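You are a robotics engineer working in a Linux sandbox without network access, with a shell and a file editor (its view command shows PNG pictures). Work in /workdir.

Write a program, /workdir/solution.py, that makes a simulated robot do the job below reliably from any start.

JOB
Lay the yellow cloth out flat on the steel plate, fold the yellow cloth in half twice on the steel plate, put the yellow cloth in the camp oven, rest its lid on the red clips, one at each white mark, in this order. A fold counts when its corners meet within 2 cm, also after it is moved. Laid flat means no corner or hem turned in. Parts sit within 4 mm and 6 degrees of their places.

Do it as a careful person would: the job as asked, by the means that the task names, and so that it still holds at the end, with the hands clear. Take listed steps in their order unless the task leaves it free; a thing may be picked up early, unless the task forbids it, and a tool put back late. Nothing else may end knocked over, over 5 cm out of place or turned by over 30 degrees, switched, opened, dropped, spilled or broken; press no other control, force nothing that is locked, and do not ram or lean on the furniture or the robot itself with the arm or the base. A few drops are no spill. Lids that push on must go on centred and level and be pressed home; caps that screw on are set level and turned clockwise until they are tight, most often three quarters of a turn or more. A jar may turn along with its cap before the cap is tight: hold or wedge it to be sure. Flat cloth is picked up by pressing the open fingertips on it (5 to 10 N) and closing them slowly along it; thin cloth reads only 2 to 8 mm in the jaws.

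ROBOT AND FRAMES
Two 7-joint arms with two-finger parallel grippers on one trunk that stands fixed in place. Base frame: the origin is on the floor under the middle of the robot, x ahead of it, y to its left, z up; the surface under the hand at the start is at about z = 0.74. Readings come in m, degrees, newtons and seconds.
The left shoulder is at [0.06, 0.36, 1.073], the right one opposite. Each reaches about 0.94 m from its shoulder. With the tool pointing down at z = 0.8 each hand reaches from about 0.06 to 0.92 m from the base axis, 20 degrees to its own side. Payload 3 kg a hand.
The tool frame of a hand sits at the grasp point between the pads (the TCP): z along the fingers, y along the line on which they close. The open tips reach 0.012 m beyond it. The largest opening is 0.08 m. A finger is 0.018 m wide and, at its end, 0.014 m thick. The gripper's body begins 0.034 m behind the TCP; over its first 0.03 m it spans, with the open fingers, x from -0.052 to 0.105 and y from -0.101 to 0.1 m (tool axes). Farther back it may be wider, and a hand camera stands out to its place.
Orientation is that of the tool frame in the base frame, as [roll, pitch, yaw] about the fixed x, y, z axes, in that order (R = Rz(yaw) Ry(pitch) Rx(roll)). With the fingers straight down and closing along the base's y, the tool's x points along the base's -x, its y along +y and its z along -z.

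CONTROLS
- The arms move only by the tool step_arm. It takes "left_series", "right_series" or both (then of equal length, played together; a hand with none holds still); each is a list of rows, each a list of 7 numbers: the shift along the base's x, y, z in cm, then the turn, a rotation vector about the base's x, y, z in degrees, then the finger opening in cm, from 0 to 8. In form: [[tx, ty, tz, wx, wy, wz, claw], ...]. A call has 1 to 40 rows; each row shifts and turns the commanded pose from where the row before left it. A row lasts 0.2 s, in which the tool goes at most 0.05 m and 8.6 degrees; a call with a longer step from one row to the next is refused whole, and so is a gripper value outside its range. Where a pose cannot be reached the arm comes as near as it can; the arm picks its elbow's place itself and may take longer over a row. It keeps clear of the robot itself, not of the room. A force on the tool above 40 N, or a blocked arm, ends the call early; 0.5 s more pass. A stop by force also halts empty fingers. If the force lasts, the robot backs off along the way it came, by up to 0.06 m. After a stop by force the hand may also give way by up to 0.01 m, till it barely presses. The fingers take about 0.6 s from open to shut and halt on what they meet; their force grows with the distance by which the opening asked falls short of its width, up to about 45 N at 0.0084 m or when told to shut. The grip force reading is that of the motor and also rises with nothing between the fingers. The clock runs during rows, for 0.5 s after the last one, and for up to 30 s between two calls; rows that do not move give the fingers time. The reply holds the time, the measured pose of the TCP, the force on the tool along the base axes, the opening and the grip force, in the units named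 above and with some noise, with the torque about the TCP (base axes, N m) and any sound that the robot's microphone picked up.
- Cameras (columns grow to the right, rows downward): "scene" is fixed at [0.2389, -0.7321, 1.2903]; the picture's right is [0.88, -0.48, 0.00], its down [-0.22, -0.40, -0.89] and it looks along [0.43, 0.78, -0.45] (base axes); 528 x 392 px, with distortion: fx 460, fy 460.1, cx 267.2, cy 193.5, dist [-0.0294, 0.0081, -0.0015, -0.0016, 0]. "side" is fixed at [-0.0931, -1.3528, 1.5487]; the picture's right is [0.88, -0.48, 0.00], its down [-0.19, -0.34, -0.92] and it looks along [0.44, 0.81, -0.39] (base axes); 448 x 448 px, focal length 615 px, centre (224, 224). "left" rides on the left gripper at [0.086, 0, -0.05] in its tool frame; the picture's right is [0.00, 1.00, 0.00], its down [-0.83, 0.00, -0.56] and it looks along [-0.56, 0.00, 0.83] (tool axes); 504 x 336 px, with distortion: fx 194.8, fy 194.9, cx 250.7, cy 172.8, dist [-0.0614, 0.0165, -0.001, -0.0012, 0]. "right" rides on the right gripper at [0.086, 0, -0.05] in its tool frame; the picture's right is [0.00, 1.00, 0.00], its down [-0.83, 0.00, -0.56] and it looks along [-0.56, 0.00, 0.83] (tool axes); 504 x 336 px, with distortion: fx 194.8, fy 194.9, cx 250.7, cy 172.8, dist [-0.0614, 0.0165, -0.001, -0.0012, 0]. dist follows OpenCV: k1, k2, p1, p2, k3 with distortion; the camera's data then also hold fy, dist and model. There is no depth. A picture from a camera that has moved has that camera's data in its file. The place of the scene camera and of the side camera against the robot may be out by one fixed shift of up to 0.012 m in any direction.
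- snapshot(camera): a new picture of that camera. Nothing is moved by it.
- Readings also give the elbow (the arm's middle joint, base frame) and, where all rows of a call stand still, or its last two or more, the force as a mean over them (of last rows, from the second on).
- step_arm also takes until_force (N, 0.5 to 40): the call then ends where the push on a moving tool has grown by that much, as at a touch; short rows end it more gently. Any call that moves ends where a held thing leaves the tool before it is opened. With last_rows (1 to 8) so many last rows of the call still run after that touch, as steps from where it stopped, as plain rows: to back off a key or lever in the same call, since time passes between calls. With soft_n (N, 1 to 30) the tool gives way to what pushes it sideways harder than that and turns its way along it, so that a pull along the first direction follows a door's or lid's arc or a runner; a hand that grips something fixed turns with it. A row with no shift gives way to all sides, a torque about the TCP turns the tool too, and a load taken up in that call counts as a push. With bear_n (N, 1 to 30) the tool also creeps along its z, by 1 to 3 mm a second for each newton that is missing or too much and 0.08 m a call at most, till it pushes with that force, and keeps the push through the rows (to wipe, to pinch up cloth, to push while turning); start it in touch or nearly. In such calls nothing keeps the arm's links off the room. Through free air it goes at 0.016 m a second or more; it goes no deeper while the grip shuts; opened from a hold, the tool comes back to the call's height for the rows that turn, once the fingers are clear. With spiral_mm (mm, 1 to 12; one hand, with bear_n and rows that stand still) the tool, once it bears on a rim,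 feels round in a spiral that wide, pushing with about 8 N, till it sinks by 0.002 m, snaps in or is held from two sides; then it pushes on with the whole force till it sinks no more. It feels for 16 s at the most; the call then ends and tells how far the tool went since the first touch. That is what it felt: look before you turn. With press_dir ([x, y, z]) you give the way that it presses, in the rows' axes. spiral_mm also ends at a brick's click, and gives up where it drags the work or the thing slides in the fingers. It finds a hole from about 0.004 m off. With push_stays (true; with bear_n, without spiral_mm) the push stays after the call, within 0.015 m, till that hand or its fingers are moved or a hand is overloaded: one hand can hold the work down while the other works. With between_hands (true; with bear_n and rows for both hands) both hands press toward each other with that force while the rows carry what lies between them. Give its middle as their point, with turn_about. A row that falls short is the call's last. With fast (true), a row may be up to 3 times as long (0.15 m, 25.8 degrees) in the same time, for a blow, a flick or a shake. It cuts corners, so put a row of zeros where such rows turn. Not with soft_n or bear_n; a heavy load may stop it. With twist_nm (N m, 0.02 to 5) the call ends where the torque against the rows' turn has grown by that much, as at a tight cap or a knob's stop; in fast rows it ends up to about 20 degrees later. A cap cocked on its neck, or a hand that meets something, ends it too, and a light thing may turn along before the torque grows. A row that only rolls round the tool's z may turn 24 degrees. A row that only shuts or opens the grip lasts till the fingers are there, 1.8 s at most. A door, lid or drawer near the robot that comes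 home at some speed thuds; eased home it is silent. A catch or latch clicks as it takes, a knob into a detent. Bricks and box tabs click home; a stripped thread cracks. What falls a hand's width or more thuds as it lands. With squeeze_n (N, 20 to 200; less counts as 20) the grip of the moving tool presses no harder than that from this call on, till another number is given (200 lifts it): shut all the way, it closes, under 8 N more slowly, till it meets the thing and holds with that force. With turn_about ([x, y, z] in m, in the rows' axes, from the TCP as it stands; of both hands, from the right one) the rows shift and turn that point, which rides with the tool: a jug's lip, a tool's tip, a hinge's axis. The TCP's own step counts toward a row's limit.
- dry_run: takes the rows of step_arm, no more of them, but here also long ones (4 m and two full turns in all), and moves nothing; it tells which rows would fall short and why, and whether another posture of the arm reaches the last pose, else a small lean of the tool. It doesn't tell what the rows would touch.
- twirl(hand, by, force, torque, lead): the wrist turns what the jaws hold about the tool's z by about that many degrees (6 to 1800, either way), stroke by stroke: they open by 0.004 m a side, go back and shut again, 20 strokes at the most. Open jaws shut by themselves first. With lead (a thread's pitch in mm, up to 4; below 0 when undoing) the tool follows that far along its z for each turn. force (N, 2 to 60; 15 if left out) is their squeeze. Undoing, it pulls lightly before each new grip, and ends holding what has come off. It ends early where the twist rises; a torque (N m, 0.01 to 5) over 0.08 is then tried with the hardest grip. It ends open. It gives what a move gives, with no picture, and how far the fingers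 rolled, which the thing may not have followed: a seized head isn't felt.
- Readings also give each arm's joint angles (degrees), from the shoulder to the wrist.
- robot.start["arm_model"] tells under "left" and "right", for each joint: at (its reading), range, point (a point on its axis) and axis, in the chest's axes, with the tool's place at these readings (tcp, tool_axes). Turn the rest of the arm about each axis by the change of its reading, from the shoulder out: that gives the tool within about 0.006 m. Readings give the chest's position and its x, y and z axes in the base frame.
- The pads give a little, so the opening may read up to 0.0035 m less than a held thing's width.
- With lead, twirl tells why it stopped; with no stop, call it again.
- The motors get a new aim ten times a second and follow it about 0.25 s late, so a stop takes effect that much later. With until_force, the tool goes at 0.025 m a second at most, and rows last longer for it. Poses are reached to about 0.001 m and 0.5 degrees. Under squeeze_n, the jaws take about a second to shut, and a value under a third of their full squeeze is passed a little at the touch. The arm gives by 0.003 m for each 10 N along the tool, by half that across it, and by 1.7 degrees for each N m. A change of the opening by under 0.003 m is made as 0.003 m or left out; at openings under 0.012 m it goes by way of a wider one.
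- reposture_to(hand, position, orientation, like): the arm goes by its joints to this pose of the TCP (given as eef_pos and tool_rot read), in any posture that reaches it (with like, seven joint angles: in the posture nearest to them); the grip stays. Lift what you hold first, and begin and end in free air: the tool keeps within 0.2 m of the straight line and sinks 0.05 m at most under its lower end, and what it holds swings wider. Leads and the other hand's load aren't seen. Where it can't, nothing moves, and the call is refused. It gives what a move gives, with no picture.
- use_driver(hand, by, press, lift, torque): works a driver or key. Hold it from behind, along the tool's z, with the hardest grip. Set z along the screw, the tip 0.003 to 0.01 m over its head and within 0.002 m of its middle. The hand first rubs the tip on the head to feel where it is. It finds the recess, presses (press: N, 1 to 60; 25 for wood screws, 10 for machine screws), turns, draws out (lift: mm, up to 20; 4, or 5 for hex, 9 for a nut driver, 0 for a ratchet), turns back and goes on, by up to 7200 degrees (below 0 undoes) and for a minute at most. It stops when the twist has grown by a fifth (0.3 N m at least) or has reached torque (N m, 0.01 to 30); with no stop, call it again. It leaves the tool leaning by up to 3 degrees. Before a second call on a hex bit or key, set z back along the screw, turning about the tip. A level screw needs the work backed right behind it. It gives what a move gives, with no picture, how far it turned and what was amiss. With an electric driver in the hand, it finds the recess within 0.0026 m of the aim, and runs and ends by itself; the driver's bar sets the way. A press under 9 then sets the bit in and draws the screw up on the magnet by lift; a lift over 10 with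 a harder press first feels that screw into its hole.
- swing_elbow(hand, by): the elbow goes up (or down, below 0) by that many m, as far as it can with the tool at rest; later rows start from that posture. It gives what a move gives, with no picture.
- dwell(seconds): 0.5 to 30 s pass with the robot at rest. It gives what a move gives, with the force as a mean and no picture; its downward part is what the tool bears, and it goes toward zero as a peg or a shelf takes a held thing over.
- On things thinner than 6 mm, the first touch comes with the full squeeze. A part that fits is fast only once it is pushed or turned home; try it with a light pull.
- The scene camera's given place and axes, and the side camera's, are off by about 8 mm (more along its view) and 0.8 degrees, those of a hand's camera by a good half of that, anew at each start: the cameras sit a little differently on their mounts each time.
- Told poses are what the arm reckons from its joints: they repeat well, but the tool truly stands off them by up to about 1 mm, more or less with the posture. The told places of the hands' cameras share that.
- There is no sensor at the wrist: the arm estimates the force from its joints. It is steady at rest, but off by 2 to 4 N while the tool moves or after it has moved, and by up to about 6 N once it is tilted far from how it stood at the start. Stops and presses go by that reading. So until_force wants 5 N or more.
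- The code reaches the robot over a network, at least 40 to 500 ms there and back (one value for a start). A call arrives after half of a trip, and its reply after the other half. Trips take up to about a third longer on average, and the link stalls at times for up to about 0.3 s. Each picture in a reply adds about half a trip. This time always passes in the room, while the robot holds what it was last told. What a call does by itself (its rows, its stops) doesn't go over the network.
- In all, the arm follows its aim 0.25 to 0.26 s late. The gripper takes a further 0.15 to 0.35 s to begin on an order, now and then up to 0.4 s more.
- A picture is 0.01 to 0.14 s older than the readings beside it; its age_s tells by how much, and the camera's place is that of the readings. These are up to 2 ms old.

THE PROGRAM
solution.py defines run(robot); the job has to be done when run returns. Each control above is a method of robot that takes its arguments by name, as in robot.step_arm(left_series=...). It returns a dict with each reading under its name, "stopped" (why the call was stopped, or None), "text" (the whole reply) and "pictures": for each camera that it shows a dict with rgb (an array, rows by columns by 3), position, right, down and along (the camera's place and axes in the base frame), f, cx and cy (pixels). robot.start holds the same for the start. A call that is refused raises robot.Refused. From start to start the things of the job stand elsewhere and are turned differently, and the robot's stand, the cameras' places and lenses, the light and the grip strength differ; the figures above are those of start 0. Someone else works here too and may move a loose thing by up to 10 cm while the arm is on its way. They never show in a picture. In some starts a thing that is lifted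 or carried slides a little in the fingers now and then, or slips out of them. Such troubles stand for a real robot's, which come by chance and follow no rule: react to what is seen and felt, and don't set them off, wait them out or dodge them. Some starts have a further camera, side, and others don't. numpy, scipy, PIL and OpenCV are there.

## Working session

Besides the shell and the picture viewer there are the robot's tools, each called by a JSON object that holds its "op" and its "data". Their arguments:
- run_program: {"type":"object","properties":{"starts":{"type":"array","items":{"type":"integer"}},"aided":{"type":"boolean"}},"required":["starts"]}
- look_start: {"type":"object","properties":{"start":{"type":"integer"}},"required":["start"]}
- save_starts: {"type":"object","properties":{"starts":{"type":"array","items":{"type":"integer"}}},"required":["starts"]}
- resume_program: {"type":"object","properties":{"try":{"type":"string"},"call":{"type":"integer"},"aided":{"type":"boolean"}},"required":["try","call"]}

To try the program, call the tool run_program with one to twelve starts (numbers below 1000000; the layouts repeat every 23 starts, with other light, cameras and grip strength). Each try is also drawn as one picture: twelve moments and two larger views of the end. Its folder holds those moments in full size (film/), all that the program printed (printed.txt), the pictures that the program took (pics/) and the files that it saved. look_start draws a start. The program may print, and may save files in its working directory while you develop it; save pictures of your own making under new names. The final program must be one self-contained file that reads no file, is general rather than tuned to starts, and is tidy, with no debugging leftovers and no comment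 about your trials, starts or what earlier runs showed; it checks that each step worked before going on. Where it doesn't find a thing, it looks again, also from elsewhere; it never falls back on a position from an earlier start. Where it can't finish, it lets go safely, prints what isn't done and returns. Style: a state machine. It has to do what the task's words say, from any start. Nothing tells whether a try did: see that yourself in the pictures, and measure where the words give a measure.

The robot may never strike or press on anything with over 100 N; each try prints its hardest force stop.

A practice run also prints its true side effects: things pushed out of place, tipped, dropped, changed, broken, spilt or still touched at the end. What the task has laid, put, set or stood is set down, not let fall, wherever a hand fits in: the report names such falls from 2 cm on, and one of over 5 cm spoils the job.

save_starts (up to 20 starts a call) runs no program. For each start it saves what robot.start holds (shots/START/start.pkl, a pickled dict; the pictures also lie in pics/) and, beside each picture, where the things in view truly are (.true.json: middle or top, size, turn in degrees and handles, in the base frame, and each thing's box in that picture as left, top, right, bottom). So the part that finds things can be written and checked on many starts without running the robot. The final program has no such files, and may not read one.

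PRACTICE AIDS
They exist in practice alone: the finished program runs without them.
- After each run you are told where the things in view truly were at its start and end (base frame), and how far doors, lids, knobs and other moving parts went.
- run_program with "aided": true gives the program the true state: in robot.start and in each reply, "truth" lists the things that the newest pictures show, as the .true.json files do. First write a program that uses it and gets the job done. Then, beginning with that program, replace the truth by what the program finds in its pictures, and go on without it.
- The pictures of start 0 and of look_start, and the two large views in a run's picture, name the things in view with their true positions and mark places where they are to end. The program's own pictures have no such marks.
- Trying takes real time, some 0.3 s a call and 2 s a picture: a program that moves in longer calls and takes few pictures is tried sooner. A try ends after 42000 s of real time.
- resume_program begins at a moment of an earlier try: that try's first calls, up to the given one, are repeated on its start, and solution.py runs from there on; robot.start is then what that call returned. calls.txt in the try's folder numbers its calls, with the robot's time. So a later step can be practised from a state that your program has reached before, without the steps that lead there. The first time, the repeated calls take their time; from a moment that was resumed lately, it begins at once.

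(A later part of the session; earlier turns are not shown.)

{"op": "run_program", "data": {"starts": [0,1,2,3,4,5,6,7,8,9,10,11], "aided": true}}

```text
start 0: the program ran to its end; ended at 325 s after 180 calls; force stops 0; side effects: none; picture: runs/032_start0/film.png
truly, at the start (base frame, m): yellow cloth middle [0.676, 0.537, 0.759], its own corners [[0.672, 0.545, 0.741], [0.682, 0.451, 0.746], [0.697, 0.455, 0.763], [0.602, 0.611, 0.741]], 29% lying open; steel plate top [0.765, 0.085, 0.74], turned -90.0 degrees; oven top [0.825, -0.208, 0.766], turned -99.0 degrees; camp oven middle [0.825, -0.208, 0.786], turned -99.0 degrees; rim clip middle [0.591, -0.112, 0.76], turned -87.0 degrees; rim clip middle [0.594, -0.166, 0.76], turned -87.0 degrees; rim clip middle [0.597, -0.22, 0.76], turned -87.0 degrees; rim clip middle [0.6, -0.274, 0.76], turned -87.0 degrees; rim clip middle [0.603, -0.328, 0.76], turned -87.0 degrees; camp oven lid middle [0.945, 0.444, 0.766], turned -88.0 degrees; clip board middle [0.597, -0.22, 0.752], turned -87.0 degrees
truly, at the end (base frame, m): yellow cloth middle [0.699, 0.104, 0.747], its own corners [[0.708, 0.23, 0.741], [0.593, 0.207, 0.741], [0.666, -0.06, 0.741], [0.767, 0.067, 0.743]], 47% lying open; steel plate top [0.765, 0.085, 0.74], turned -90.0 degrees; oven top [0.825, -0.208, 0.766], turned -99.0 degrees; camp oven middle [0.825, -0.208, 0.786], turned -99.0 degrees; rim clip middle [0.591, -0.112, 0.76], turned -87.0 degrees; rim clip middle [0.594, -0.166, 0.76], turned -87.0 degrees; rim clip middle [0.597, -0.22, 0.76], turned -87.0 degrees; rim clip middle [0.6, -0.274, 0.76], turned -87.0 degrees; rim clip middle [0.603, -0.328, 0.76], turned -87.0 degrees; camp oven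 lid middle [0.945, 0.444, 0.766], turned -88.0 degrees; clip board middle [0.597, -0.22, 0.752], turned -87.0 degrees
0.68/109 draw109 0.81/166 TR 0.55/191 s-168 0.53/191 s-45 0.53/198 s-17 0.52/197 s-13 0.51/198 s-11 0.50/198 s-9 0.50/198

start 1: the program ran to its end; ended at 352 s after 173 calls; force stops 0; side effects: none; picture: runs/032_start1/film.png
truly, at the start (base frame, m): yellow cloth middle [0.676, 0.537, 0.759], its own corners [[0.671, 0.546, 0.741], [0.682, 0.451, 0.746], [0.697, 0.456, 0.763], [0.602, 0.611, 0.741]], 29% lying open; steel plate top [0.765, 0.085, 0.74], turned -90.0 degrees; oven top [0.84, -0.272, 0.766], turned -82.0 degrees; camp oven middle [0.84, -0.272, 0.786], turned -82.0 degrees; rim clip middle [0.617, -0.126, 0.76], turned -93.0 degrees; rim clip middle [0.614, -0.18, 0.76], turned -93.0 degrees; rim clip middle [0.611, -0.234, 0.76], turned -93.0 degrees; rim clip middle [0.608, -0.288, 0.76], turned -93.0 degrees; rim clip middle [0.605, -0.342, 0.76], turned -93.0 degrees; camp oven lid middle [0.941, 0.435, 0.766], turned -87.0 degrees; clip board middle [0.611, -0.234, 0.752], turned -93.0 degrees
truly, at the end (base frame, m): yellow cloth middle [0.686, 0.147, 0.747], its own corners [[0.786, 0.074, 0.741], [0.726, 0.105, 0.742], [0.614, 0.037, 0.741], [0.71, 0.181, 0.742]], 40% lying open; steel plate top [0.765, 0.085, 0.74], turned -90.0 degrees; oven top [0.84, -0.272, 0.766], turned -82.0 degrees; camp oven middle [0.84, -0.272, 0.786], turned -82.0 degrees; rim clip middle [0.617, -0.126, 0.76], turned -93.0 degrees; rim clip middle [0.614, -0.18, 0.76], turned -93.0 degrees; rim clip middle [0.611, -0.234, 0.76], turned -93.0 degrees; rim clip middle [0.608, -0.288, 0.76], turned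 -93.0 degrees; rim clip middle [0.605, -0.342, 0.76], turned -93.0 degrees; camp oven lid middle [0.941, 0.435, 0.766], turned -87.0 degrees; clip board middle [0.611, -0.234, 0.752], turned -93.0 degrees
0.64/106 unroll 0.75/159 TR 0.37/0 TR 0.35/0 TR 0.32/0 TR 0.31/102 s-114 0.43/98 s-171 0.43/98 s-5 0.43/100

start 2: the program ran to its end; ended at 319 s after 172 calls; force stops 0; side effects: none; picture: runs/032_start2/film.png
truly, at the start (base frame, m): yellow cloth middle [0.676, 0.537, 0.759], its own corners [[0.671, 0.546, 0.741], [0.682, 0.451, 0.746], [0.697, 0.456, 0.763], [0.602, 0.611, 0.741]], 29% lying open; steel plate top [0.765, 0.085, 0.74], turned -90.0 degrees; oven top [0.83, -0.287, 0.766], turned -94.0 degrees; camp oven middle [0.83, -0.287, 0.786], turned -94.0 degrees; rim clip middle [0.625, -0.119, 0.76], turned -92.0 degrees; rim clip middle [0.623, -0.173, 0.76], turned -92.0 degrees; rim clip middle [0.621, -0.227, 0.76], turned -92.0 degrees; rim clip middle [0.619, -0.281, 0.76], turned -92.0 degrees; rim clip middle [0.617, -0.335, 0.76], turned -92.0 degrees; camp oven lid middle [0.946, 0.441, 0.766], turned -89.0 degrees; clip board middle [0.621, -0.227, 0.752], turned -92.0 degrees
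truly, at the end (base frame, m): yellow cloth middle [0.733, 0.097, 0.744], its own corners [[0.594, 0.199, 0.745], [0.633, -0.019, 0.756], [0.7, 0.065, 0.742], [0.808, 0.232, 0.743]], 69% lying open; steel plate top [0.765, 0.085, 0.74], turned -90.0 degrees; oven top [0.83, -0.287, 0.766], turned -94.0 degrees; camp oven middle [0.83, -0.287, 0.786], turned -94.0 degrees; rim clip middle [0.625, -0.119, 0.76], turned -92.0 degrees; rim clip middle [0.623, -0.173, 0.76], turned -92.0 degrees; rim clip middle [0.621, -0.227, 0.76], turned -92.0 degrees; rim clip middle [0.619, -0.281, 0.76], turned -92.0 degrees; rim clip middle [0.617, -0.335, 0.76], turned -92.0 degrees; camp oven lid middle [0.946, 0.441, 0.766], turned -89.0 degrees; clip board middle [0.621, -0.227, 0.752], turned -92.0 degrees
0.62/90 draw89 0.71/168 TR 0.67/178 s-90 0.74/179 s-3 0.74/180 s-3 0.74/178 s-3 0.74/181 s-2 0.74/181 s-2 0.74/180

start 3: the program ran to its end; ended at 428 s after 179 calls; force stops 0; side effects: none; picture: runs/032_start3/film.png
truly, at the start (base frame, m): yellow cloth middle [0.676, 0.537, 0.759], its own corners [[0.671, 0.546, 0.741], [0.682, 0.451, 0.746], [0.697, 0.456, 0.763], [0.602, 0.611, 0.741]], 29% lying open; steel plate top [0.765, 0.085, 0.74], turned -90.0 degrees; oven top [0.815, -0.189, 0.766], turned -96.0 degrees; camp oven middle [0.815, -0.189, 0.786], turned -96.0 degrees; rim clip middle [0.605, -0.122, 0.76], turned -89.0 degrees; rim clip middle [0.606, -0.176, 0.76], turned -89.0 degrees; rim clip middle [0.607, -0.23, 0.76], turned -89.0 degrees; rim clip middle [0.608, -0.284, 0.76], turned -89.0 degrees; rim clip middle [0.609, -0.338, 0.76], turned -89.0 degrees; camp oven lid middle [0.929, 0.452, 0.766], turned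 -105.0 degrees; clip board middle [0.607, -0.23, 0.752], turned -89.0 degrees
truly, at the end (base frame, m): yellow cloth middle [0.79, -0.185, 0.78], its own corners [[0.879, -0.193, 0.767], [0.765, -0.133, 0.769], [0.748, -0.161, 0.767], [0.768, -0.23, 0.767]], 22% lying open; steel plate top [0.765, 0.085, 0.74], turned -90.0 degrees; oven top [0.815, -0.189, 0.766], turned -96.0 degrees; camp oven middle [0.815, -0.189, 0.786], turned -96.0 degrees; rim clip middle [0.605, -0.122, 0.76], turned -89.0 degrees; rim clip middle [0.606, -0.176, 0.76], turned -89.0 degrees; rim clip middle [0.607, -0.23, 0.76], turned -89.0 degrees; rim clip middle [0.608, -0.284, 0.76], turned -89.0 degrees; rim clip middle [0.609, -0.338, 0.76], turned -89.0 degrees; camp oven lid middle [0.929, 0.452, 0.766], turned -105.0 degrees; clip board middle [0.607, -0.23, 0.752], turned -89.0 degrees
0.64/101 unroll 0.76/138 draw143 0.88/194 lay196 1.04/143 smooth 1.06/195 F1[4 7] F2[164] w2.3 OV[135]

start 4: the program ran to its end; ended at 349 s after 180 calls; force stops 0; side effects: none; picture: runs/032_start4/film.png
truly, at the start (base frame, m): yellow cloth middle [0.676, 0.537, 0.759], its own corners [[0.671, 0.546, 0.741], [0.682, 0.451, 0.746], [0.697, 0.456, 0.763], [0.602, 0.611, 0.741]], 29% lying open; steel plate top [0.765, 0.085, 0.74], turned -90.0 degrees; oven top [0.817, -0.262, 0.766], turned -92.0 degrees; camp oven middle [0.817, -0.262, 0.786], turned -92.0 degrees; rim clip middle [0.608, -0.129, 0.76], turned -91.0 degrees; rim clip middle [0.607, -0.183, 0.76], turned -91.0 degrees; rim clip middle [0.606, -0.237, 0.76], turned -91.0 degrees; rim clip middle [0.605, -0.291, 0.76], turned -91.0 degrees; rim clip middle [0.605, -0.345, 0.76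], turned -91.0 degrees; camp oven lid middle [0.921, 0.429, 0.766], turned -89.0 degrees; clip board middle [0.606, -0.237, 0.752], turned -91.0 degrees
truly, at the end (base frame, m): yellow cloth middle [0.715, 0.101, 0.745], its own corners [[0.779, 0.227, 0.745], [0.595, 0.214, 0.742], [0.633, -0.056, 0.741], [0.817, 0.083, 0.768]], 65% lying open; steel plate top [0.765, 0.085, 0.74], turned -90.0 degrees; oven top [0.817, -0.262, 0.766], turned -92.0 degrees; camp oven middle [0.817, -0.262, 0.786], turned -92.0 degrees; rim clip middle [0.608, -0.129, 0.76], turned -91.0 degrees; rim clip middle [0.607, -0.183, 0.76], turned -91.0 degrees; rim clip middle [0.606, -0.237, 0.76], turned -91.0 degrees; rim clip middle [0.605, -0.291, 0.76], turned -91.0 degrees; rim clip middle [0.605, -0.345, 0.76], turned -91.0 degrees; camp oven lid middle [0.921, 0.429, 0.766], turned -89.0 degrees; clip board middle [0.606, -0.237, 0.752], turned -91.0 degrees
0.62/110 draw113 0.80/172 TR 0.77/176 TR 0.74/118 s-92 0.79/191 s-84 0.70/192 s-32 0.70/193 s-1 0.70/191 s0 0.71/193

start 5: the program ran to its end; ended at 378 s after 179 calls; force stops 0; side effects: none; picture: runs/032_start5/film.png
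truly, at the start (base frame, m): yellow cloth middle [0.676, 0.537, 0.759], its own corners [[0.672, 0.545, 0.741], [0.682, 0.451, 0.746], [0.697, 0.455, 0.763], [0.602, 0.611, 0.741]], 29% lying open; steel plate top [0.765, 0.085, 0.74], turned -90.0 degrees; oven top [0.831, -0.255, 0.766], turned -93.0 degrees; camp oven middle [0.831, -0.255, 0.786], turned -93.0 degrees; rim clip middle [0.596, -0.112, 0.76], turned -91.0 degrees; rim clip middle [0.594, -0.166, 0.76], turned -91.0 degrees; rim clip middle [0.593, -0.22, 0.76], turned -91.0 degrees; rim clip middle [0.592, -0.274, 0.76], turned -91.0 degrees; rim clip middle [0.591, -0.328, 0.76], turned -91.0 degrees; camp oven lid middle [0.936, 0.443, 0.766], turned -82.0 degrees; clip board middle [0.593, -0.22, 0.752], turned -91.0 degrees
truly, at the end (base frame, m): yellow cloth middle [0.709, 0.097, 0.747], its own corners [[0.76, 0.22, 0.741], [0.584, 0.195, 0.742], [0.682, -0.063, 0.742], [0.775, 0.046, 0.745]], 53% lying open; steel plate top [0.765, 0.085, 0.74], turned -90.0 degrees; oven top [0.831, -0.255, 0.766], turned -93.0 degrees; camp oven middle [0.831, -0.255, 0.786], turned -93.0 degrees; rim clip middle [0.596, -0.112, 0.76], turned -91.0 degrees; rim clip middle [0.594, -0.166, 0.76], turned -91.0 degrees; rim clip middle [0.593, -0.22, 0.76], turned -91.0 degrees; rim clip middle [0.592, -0.274, 0.76], turned -91.0 degrees; rim clip middle [0.591, -0.328, 0.76], turned -91.0 degrees; camp oven lid middle [0.936, 0.443, 0.766], turned -82.0 degrees; clip board middle [0.593, -0.22, 0.752], turned -91.0 degrees
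0.70/111 unroll 0.72/109 s-62 0.78/114 s44 0.77/98 draw98 0.88/166 TR 0.51/209 s-166 0.54/198 s-58 0.56/206 s-16 0.56/198

start 6: the program ran to its end; ended at 353 s after 179 calls; force stops 0; side effects: none; picture: runs/032_start6/film.png
truly, at the start (base frame, m): yellow cloth middle [0.676, 0.537, 0.759], its own corners [[0.672, 0.545, 0.741], [0.682, 0.451, 0.746], [0.697, 0.455, 0.763], [0.602, 0.611, 0.741]], 29% lying open; steel plate top [0.765, 0.085, 0.74], turned -90.0 degrees; oven top [0.829, -0.26, 0.766], turned -94.0 degrees; camp oven middle [0.829, -0.26, 0.786], turned -94.0 degrees; rim clip middle [0.601, -0.122, 0.76], turned -90.0 degrees; rim clip middle [0.601, -0.176, 0.76], turned -90.0 degrees; rim clip middle [0.602, -0.23, 0.76], turned -90.0 degrees; rim clip middle [0.602, -0.284, 0.76], turned -90.0 degrees; rim clip middle [0.602, -0.338, 0.76], turned -90.0 degrees; camp oven lid middle [0.935, 0.426, 0.766], turned -94.0 degrees; clip board middle [0.602, -0.23, 0.752], turned -90.0 degrees
truly, at the end (base frame, m): yellow cloth middle [0.751, 0.107, 0.742], its own corners [[0.866, 0.259, 0.741], [0.6, 0.22, 0.742], [0.633, -0.047, 0.741], [0.885, 0.013, 0.768]], 94% lying open; steel plate top [0.765, 0.085, 0.74], turned -90.0 degrees; oven top [0.829, -0.26, 0.766], turned -94.0 degrees; camp oven middle [0.829, -0.26, 0.786], turned -94.0 degrees; rim clip middle [0.601, -0.122, 0.76], turned -90.0 degrees; rim clip middle [0.601, -0.176, 0.76], turned -90.0 degrees; rim clip middle [0.602, -0.23, 0.76], turned -90.0 degrees; rim clip middle [0.602, -0.284, 0.76], turned -90.0 degrees; rim clip middle [0.602, -0.338, 0.76], turned -90.0 degrees; camp oven lid middle [0.935, 0.426, 0.766],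 turned -94.0 degrees; clip board middle [0.602, -0.23, 0.752], turned -90.0 degrees
0.61/110 draw111 0.82/175 TR 1.03/200 s-81 0.97/163 s-16 0.98/189 s-91 0.97/188 s-8 1.00/189 s-7 1.00/190 smooth 1.02/188

start 7: the program ran to its end; ended at 325 s after 177 calls; force stops 0; side effects: none; picture: runs/032_start7/film.png
truly, at the start (base frame, m): yellow cloth middle [0.676, 0.537, 0.759], its own corners [[0.672, 0.545, 0.741], [0.682, 0.451, 0.746], [0.697, 0.455, 0.763], [0.602, 0.611, 0.741]], 29% lying open; steel plate top [0.765, 0.085, 0.74], turned -90.0 degrees; oven top [0.83, -0.256, 0.766], turned -88.0 degrees; camp oven middle [0.83, -0.256, 0.786], turned -88.0 degrees; rim clip middle [0.595, -0.131, 0.76], turned -89.0 degrees; rim clip middle [0.596, -0.185, 0.76], turned -89.0 degrees; rim clip middle [0.597, -0.239, 0.76], turned -89.0 degrees; rim clip middle [0.598, -0.293, 0.76], turned -89.0 degrees; rim clip middle [0.6, -0.347, 0.76], turned -89.0 degrees; camp oven lid middle [0.923, 0.426, 0.766], turned -86.0 degrees; clip board middle [0.597, -0.239, 0.752], turned -89.0 degrees
truly, at the end (base frame, m): yellow cloth middle [0.724, 0.133, 0.744], its own corners [[0.618, 0.251, 0.741], [0.791, 0.264, 0.741], [0.793, -0.006, 0.741], [0.626, 0.022, 0.741]], 58% lying open; steel plate top [0.765, 0.085, 0.74], turned -90.0 degrees; oven top [0.83, -0.256, 0.766], turned -88.0 degrees; camp oven middle [0.83, -0.256, 0.786], turned -88.0 degrees; rim clip middle [0.595, -0.131, 0.76], turned -89.0 degrees; rim clip middle [0.596, -0.185, 0.76], turned -89.0 degrees; rim clip middle [0.597, -0.239, 0.76], turned -89.0 degrees; rim clip middle [0.598, -0.293, 0.76], turned -89.0 degrees; rim clip middle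 [0.6, -0.347, 0.76], turned -89.0 degrees; camp oven lid middle [0.923, 0.426, 0.766], turned -86.0 degrees; clip board middle [0.597, -0.239, 0.752], turned -89.0 degrees
0.64/100 unroll 0.77/157 lay180 1.00/178 smooth 1.05/186 TR 0.67/165 TR 0.67/140 s-3 0.64/98 s-89 0.58/142 s-109 0.61/159

start 8: the program ran to its end; ended at 318 s after 166 calls; force stops 0; side effects: none; picture: runs/032_start8/film.png
truly, at the start (base frame, m): yellow cloth middle [0.676, 0.537, 0.759], its own corners [[0.672, 0.545, 0.741], [0.682, 0.451, 0.746], [0.697, 0.455, 0.763], [0.602, 0.611, 0.741]], 29% lying open; steel plate top [0.765, 0.085, 0.74], turned -90.0 degrees; oven top [0.834, -0.254, 0.766], turned -85.0 degrees; camp oven middle [0.834, -0.254, 0.786], turned -85.0 degrees; rim clip middle [0.625, -0.132, 0.76], turned -99.0 degrees; rim clip middle [0.617, -0.186, 0.76], turned -99.0 degrees; rim clip middle [0.608, -0.239, 0.76], turned -99.0 degrees; rim clip middle [0.6, -0.292, 0.76], turned -99.0 degrees; rim clip middle [0.591, -0.346, 0.76], turned -99.0 degrees; camp oven lid middle [0.902, 0.465, 0.766], turned -94.0 degrees; clip board middle [0.608, -0.239, 0.752], turned -99.0 degrees
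truly, at the end (base frame, m): yellow cloth middle [0.734, 0.095, 0.744], its own corners [[0.634, -0.051, 0.747], [0.598, 0.221, 0.741], [0.689, 0.129, 0.741], [0.887, 0.037, 0.742]], 74% lying open; steel plate top [0.765, 0.085, 0.74], turned -90.0 degrees; oven top [0.834, -0.254, 0.766], turned -85.0 degrees; camp oven middle [0.834, -0.254, 0.786], turned -85.0 degrees; rim clip middle [0.625, -0.132, 0.76], turned -99.0 degrees; rim clip middle [0.617, -0.186, 0.76], turned -99.0 degrees; rim clip middle [0.608, -0.239, 0.76], turned -99.0 degrees; rim clip middle [0.6, -0.292, 0.76], turned -99.0 degrees; rim clip middle [0.591, -0.346, 0.76], turned -99.0 degrees; camp oven lid middle [0.902, 0.465, 0.766], turned -94.0 degrees; clip board middle [0.608, -0.239, 0.752], turned -99.0 degrees
0.65/72 TR 0.74/161 s-26 0.79/204 s-4 0.79/206 s0 0.79/207 s-0 0.79/206 s-0 0.79/206 s-0 0.79/206 s0 0.80/197

start 9: the program ran to its end; ended at 363 s after 179 calls; force stops 0; side effects: none; picture: runs/032_start9/film.png
truly, at the start (base frame, m): yellow cloth middle [0.676, 0.537, 0.759], its own corners [[0.671, 0.546, 0.741], [0.682, 0.451, 0.746], [0.697, 0.456, 0.763], [0.602, 0.611, 0.741]], 29% lying open; steel plate top [0.765, 0.085, 0.74], turned -90.0 degrees; oven top [0.806, -0.208, 0.766], turned -90.0 degrees; camp oven middle [0.806, -0.208, 0.786], turned -90.0 degrees; rim clip middle [0.608, -0.117, 0.76], turned -93.0 degrees; rim clip middle [0.605, -0.171, 0.76], turned -93.0 degrees; rim clip middle [0.602, -0.225, 0.76], turned -93.0 degrees; rim clip middle [0.599, -0.279, 0.76], turned -93.0 degrees; rim clip middle [0.596, -0.333, 0.76], turned -93.0 degrees; camp oven lid middle [0.945, 0.444, 0.766], turned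 -86.0 degrees; clip board middle [0.602, -0.225, 0.752], turned -93.0 degrees
truly, at the end (base frame, m): yellow cloth middle [0.778, -0.21, 0.783], its own corners [[0.753, -0.259, 0.767], [0.876, -0.172, 0.774], [0.781, -0.096, 0.767], [0.76, -0.253, 0.768]], 25% lying open; steel plate top [0.765, 0.085, 0.74], turned -90.0 degrees; oven top [0.806, -0.208, 0.766], turned -90.0 degrees; camp oven middle [0.806, -0.208, 0.786], turned -90.0 degrees; rim clip middle [0.608, -0.117, 0.76], turned -93.0 degrees; rim clip middle [0.605, -0.171, 0.76], turned -93.0 degrees; rim clip middle [0.602, -0.225, 0.76], turned -93.0 degrees; rim clip middle [0.599, -0.279, 0.76], turned -93.0 degrees; rim clip middle [0.596, -0.333, 0.76], turned -93.0 degrees; camp oven lid middle [0.945, 0.444, 0.766], turned -86.0 degrees; clip board middle [0.602, -0.225, 0.752], turned -93.0 degrees
0.65/91 unroll 0.64/74 draw85 0.81/192 lay194 1.06/189 smooth 1.06/188 F1[26 32] F2[208] w3.4 OV[165]

start 10: the program ran to its end; ended at 219 s after 116 calls; force stops 0; side effects: ov cloth is still touched; picture: runs/032_start10/film.png
truly, at the start (base frame, m): yellow cloth middle [0.676, 0.537, 0.759], its own corners [[0.672, 0.545, 0.741], [0.682, 0.451, 0.746], [0.697, 0.455, 0.763], [0.602, 0.611, 0.741]], 29% lying open; steel plate top [0.765, 0.085, 0.74], turned -90.0 degrees; oven top [0.812, -0.21, 0.766], turned -86.0 degrees; camp oven middle [0.812, -0.21, 0.786], turned -86.0 degrees; rim clip middle [0.613, -0.129, 0.76], turned -90.0 degrees; rim clip middle [0.613, -0.183, 0.76], turned -90.0 degrees; rim clip middle [0.613, -0.237, 0.76], turned -90.0 degrees; rim clip middle [0.613, -0.291, 0.76], turned -90.0 degrees; rim clip middle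 [0.613, -0.345, 0.76], turned -90.0 degrees; camp oven lid middle [0.922, 0.451, 0.766], turned -77.0 degrees; clip board middle [0.613, -0.237, 0.752], turned -90.0 degrees
truly, at the end (base frame, m): yellow cloth middle [0.497, 0.091, 0.728], its own corners [[0.525, -0.043, 0.664], [0.54, -0.038, 0.665], [0.466, 0.222, 0.661], [0.448, 0.214, 0.665]], 10% lying open; steel plate top [0.765, 0.085, 0.74], turned -90.0 degrees; oven top [0.812, -0.21, 0.766], turned -86.0 degrees; camp oven middle [0.812, -0.21, 0.786], turned -86.0 degrees; rim clip middle [0.613, -0.129, 0.76], turned -90.0 degrees; rim clip middle [0.613, -0.183, 0.76], turned -90.0 degrees; rim clip middle [0.613, -0.237, 0.76], turned -90.0 degrees; rim clip middle [0.613, -0.291, 0.76], turned -90.0 degrees; rim clip middle [0.613, -0.345, 0.76], turned -90.0 degrees; camp oven lid middle [0.922, 0.451, 0.766], turned -77.0 degrees; clip board middle [0.613, -0.237, 0.752], turned -90.0 degrees
0.61/100 draw99 0.84/193 lay195 0.98/205 smooth 1.03/188 ERR

start 11: the program ran to its end; ended at 347 s after 185 calls; force stops 0; side effects: none; picture: runs/032_start11/film.png
truly, at the start (base frame, m): yellow cloth middle [0.676, 0.537, 0.759], its own corners [[0.672, 0.545, 0.741], [0.682, 0.451, 0.746], [0.697, 0.455, 0.763], [0.602, 0.611, 0.741]], 29% lying open; steel plate top [0.765, 0.085, 0.74], turned -90.0 degrees; oven top [0.811, -0.261, 0.766], turned -90.0 degrees; camp oven middle [0.811, -0.261, 0.786], turned -90.0 degrees; rim clip middle [0.617, -0.127, 0.76], turned -97.0 degrees; rim clip middle [0.61, -0.181, 0.76], turned -97.0 degrees; rim clip middle [0.603, -0.234, 0.76], turned -97.0 degrees; rim clip middle [0.596, -0.288, 0.76], turned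 -97.0 degrees; rim clip middle [0.589, -0.342, 0.76], turned -97.0 degrees; camp oven lid middle [0.919, 0.459, 0.766], turned -94.0 degrees; clip board middle [0.603, -0.234, 0.752], turned -97.0 degrees
truly, at the end (base frame, m): yellow cloth middle [0.733, 0.155, 0.745], its own corners [[0.877, 0.119, 0.741], [0.72, 0.256, 0.743], [0.564, 0.141, 0.741], [0.635, 0.078, 0.741]], 53% lying open; steel plate top [0.765, 0.085, 0.74], turned -90.0 degrees; oven top [0.811, -0.261, 0.766], turned -90.0 degrees; camp oven middle [0.811, -0.261, 0.786], turned -90.0 degrees; rim clip middle [0.617, -0.127, 0.76], turned -97.0 degrees; rim clip middle [0.61, -0.181, 0.76], turned -97.0 degrees; rim clip middle [0.603, -0.234, 0.76], turned -97.0 degrees; rim clip middle [0.596, -0.288, 0.76], turned -97.0 degrees; rim clip middle [0.589, -0.342, 0.76], turned -97.0 degrees; camp oven lid middle [0.919, 0.459, 0.766], turned -94.0 degrees; clip board middle [0.603, -0.234, 0.752], turned -97.0 degrees
0.63/82 unroll 0.74/152 draw155 0.96/190 TR 0.84/157 s9 0.83/143 s-4 0.81/176 TR 0.81/165 TR 0.34/0 one 0.58/151
```

```bash
cd /workdir/dev; ls; wc -l src/*; cat src/10_base.py src/60_arms.py
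```

```text
base0.py
base1.py
cam0.py
errs.sh
exp1.py
exp10.py
exp11.py
exp12.py
exp13.py
exp14.py
exp15.py
exp16.py
exp17.py
exp18.py
exp2.py
exp3.py
exp4.py
exp5.py
exp6.py
exp7.py
exp8.py
exp9.py
lib.py
m023.pkl
mk.sh
mont.py
src
strip.py
t_cal.py
tail0.py
top.py
zoom.py
   87 src/10_base.py
  116 src/20_view.py
   98 src/30_plate.py
  204 src/40_cloth.py
  127 src/60_arms.py
  179 src/70_laundry.py
   30 src/80_job.py
  841 total
"""Store a camp oven: spread and fold the cloth, put it in the oven, set the clips, rest the lid on them.

The job is a state machine (class Job). Everything is found in the pictures of the two hand
cameras, which are first calibrated on the edges of the steel plate. Lengths are in metres,
angles in degrees, finger openings in centimetres, all in the base frame.
"""
from dataclasses import dataclass

import cv2
import numpy as np
from scipy import ndimage
from scipy.optimize import least_squares
from scipy.spatial.transform import Rotation

HANDS = ('left', 'right')
SIDE = {'left': 1, 'right': -1}
SHOULDER = {hand: np.array([0.06, 0.36 * SIDE[hand]]) for hand in HANDS}
SURFACE_Z = 0.74                # rough height of the table, refined by the calibration
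TIP = 0.012                     # fingertips beyond the TCP
UP = np.array([0.0, 0.0, 1.0])


class Trouble(Exception):
    """A step did not work out."""


class Unreachable(Trouble):
    """An arm fell short of a pose."""


# ---------------------------------------------------------------- geometry

def unit(angle):
    return np.array([np.cos(np.radians(angle)), np.sin(np.radians(angle))])


def heading(v):
    return float(np.degrees(np.arctan2(v[1], v[0])))


def wrap(angle, period=360.0):
    return (angle + period / 2) % period - period / 2


def length(v):
    return float(np.linalg.norm(v))


def at(xy, z):
    """Points in the plane, given a height."""
    xy = np.asarray(xy, float)[..., :2]
    return np.concatenate([xy, np.broadcast_to(np.asarray(z, float)[..., None], xy.shape[:-1] + (1,))], -1)


def spin(axis, angle):
    return Rotation.from_rotvec(np.asarray(axis, float) * angle, degrees=True).as_matrix()


def tipped(toward, angle):
    """The turn that swings downward fingers toward a heading."""
    return spin(at(unit(toward - 90), 0), angle)


def tool(yaw=0.0, lean=0.0):
    """Fingers down with the camera on the side opposite to yaw; lean swings the fingers toward yaw."""
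    return tipped(yaw, lean) @ spin(UP, yaw) @ np.diag([-1.0, 1.0, -1.0])


def fit_line(points):
    """Middle and direction of the line through points."""
    middle = points.mean(0)
    return middle, np.linalg.svd(points - middle, full_matrices=False)[2][0]


def crossing(a, u, b, v):
    """Where the lines a + s u and b + t v meet."""
    return a + u * np.linalg.solve(np.array([u, -v]).T, b - a)[0]


def disc(radius):
    return cv2.getStructuringElement(cv2.MORPH_ELLIPSE, (2 * radius + 1, 2 * radius + 1))


def box_corners(x, y, z):
    return np.array([[a, b, c] for a in x for b in y for c in z])


# ---------------------------------------------------------------- the arms

@dataclass
class Pose:
    """Where a hand is to go; whatever is None stays as it is."""
    place: object = None
    axes: object = None
    opening: float = None


def attitude(hand, axes):
    """The tool's tilt (a level rotation vector) and its yaw, the latter within the range of that wrist."""
    normal = np.cross(-UP, axes[:, 2])
    tilt = normal / max(length(normal), 1e-9) * np.degrees(np.arctan2(length(normal), -axes[2, 2]))
    middle = -63.0 * SIDE[hand]
    return np.r_[tilt[:2], middle + wrap(heading(-spin(tilt, -1) @ axes[:, 0]) - middle)]


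class Arms:
    """The two arms: their last readings, their moves and their cameras."""

    def __init__(self, robot):
        self.robot, self.state = robot, robot.start
        self.opening = {hand: min(8.0, round(100 * self.width(hand), 1)) for hand in HANDS}
        self.mounts = {hand: np.zeros(6) for hand in HANDS}

    def tcp(self, hand):
        return np.array(self.state[hand + '_eef_pos'])

    def axes(self, hand):
        return Rotation.from_euler('xyz', self.state[hand + '_tool_rot'], degrees=True).as_matrix()

    def width(self, hand):
        return self.state[hand + '_grip_width']

    def force(self, hand):
        return np.array(self.state[hand + '_force'])

    def look(self, hand):
        picture = self.robot.snapshot(camera=hand)['pictures'][hand]
        return View(picture, self.tcp(hand), self.axes(hand), self.width(hand), self.mounts[hand])

    def rows(self, ways, step, turn):
        """Rows for straight moves through ways, each of which gives some hands a Pose."""
        hands = [hand for hand in HANDS if any(hand in way for way in ways)]
        now = {h: np.r_[self.tcp(h), attitude(h, self.axes(h)), self.opening[h]] for h in hands}
        tracks = {h: [now[h]] for h in hands}
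        for way in ways:
            goal = {h: now[h].copy() for h in hands}
            for h, pose in way.items():
                if pose.place is not None:
                    goal[h][:3] = pose.place
                if pose.axes is not None:
                    goal[h][3:6] = attitude(h, pose.axes)
                if pose.opening is not None:
                    goal[h][6] = pose.opening
            gaps = [goal[h] - now[h] for h in hands]
            count = int(max(max(length(g[:3]) / step, (length(g[3:5]) + abs(g[5])) / turn) for g in gaps)) + 1
            for h in hands:
                tracks[h] += list(np.linspace(now[h], goal[h], count + 1)[1:])
            now = goal
        series = {}
        for h in hands:
            track = np.array(tracks[h])
            turns = (Rotation.from_rotvec(at(track[:, 3:5], 0), degrees=True)
                     * Rotation.from_rotvec(track[:, 5:6] * UP, degrees=True))
            series[h] = np.c_[100 * np.diff(track[:, :3], axis=0),
                              (turns[1:] * turns[:-1].inv()).as_rotvec(degrees=True), track[1:, 6]].tolist()
        return series

    def play(self, series, **options):
        """Run rows. Returns whether a touch ended them; any other stop is trouble."""
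        for first in range(0, max(map(len, series.values())), 40):
            part = {hand: rows[first:first + 40] for hand, rows in series.items()}
            self.state = self.robot.step_arm(**{hand + '_series': rows for hand, rows in part.items()}, **options)
            self.opening.update({hand: rows[-1][6] for hand, rows in part.items()})
            stopped = self.state['stopped']
            if stopped and 'until_force' in options and 'left the' not in stopped:
                return True
            if stopped:
                raise Trouble('a move was stopped: ' + stopped)
            if 'out of reach' in self.state['text']:
                raise Unreachable('a pose is out of reach')
        return False

    def move(self, *ways, step=0.045, turn=8.0, **options):
        return self.play(self.rows(ways, step, turn), **options)

    def travel(self, way):
        """Go through free air to poses; each hand turns high up and at an easy distance from its shoulder."""
        def easy(hand, place):
            arm = place[:2] - SHOULDER[hand]
            return at(SHOULDER[hand] + unit(heading(arm)) * np.clip(length(arm), 0.56, 0.7), max(place[2], SURFACE_Z + 0.24))

        self.rise(way, SURFACE_Z + 0.12)
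        stations = {hand: Pose(easy(hand, pose.place), pose.axes, pose.opening) for hand, pose in way.items()}
        self.move({hand: Pose(easy(hand, self.tcp(hand))) for hand in way})
        try:
            self.move(stations)
        except Unreachable:
            for hand, pose in stations.items():
                angles = Rotation.from_matrix(pose.axes).as_euler('xyz', degrees=True)
                self.state = self.robot.reposture_to(hand=hand, position=pose.place.tolist(), orientation=angles.tolist())
        self.move(way)

    def arrive(self, *ways, within=0.002, **options):
        """Move, then take out what is left of the distance to the last way."""
        self.move(*ways, {hand: Pose() for hand in ways[-1]}, **options)
        for _ in range(3):
            gaps = {hand: pose.place - self.tcp(hand) for hand, pose in ways[-1].items()}
            if all(length(gap) < within for gap in gaps.values()):
                return
            self.move({hand: Pose(self.tcp(hand) + gap * (1 if length(gap) > 0.003 else 0.6), ways[-1][hand].axes)
                       for hand, gap in gaps.items()})

    def work(self, hands, openings, shift=(0, 0, 0), **options):
        """Rows that run through finger openings, all with the same shift of the hands."""
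        rows = [[*(100 * np.asarray(shift, float)), 0, 0, 0, opening] for opening in openings]
        return self.play({hand: rows for hand in hands}, **options)

    def rise(self, hands, z):
        """Lift hands straight up to at least a height."""
        low = {hand: Pose(at(self.tcp(hand), z)) for hand in hands if self.tcp(hand)[2] < z - 0.005}
        if low:
            self.move(low)
```

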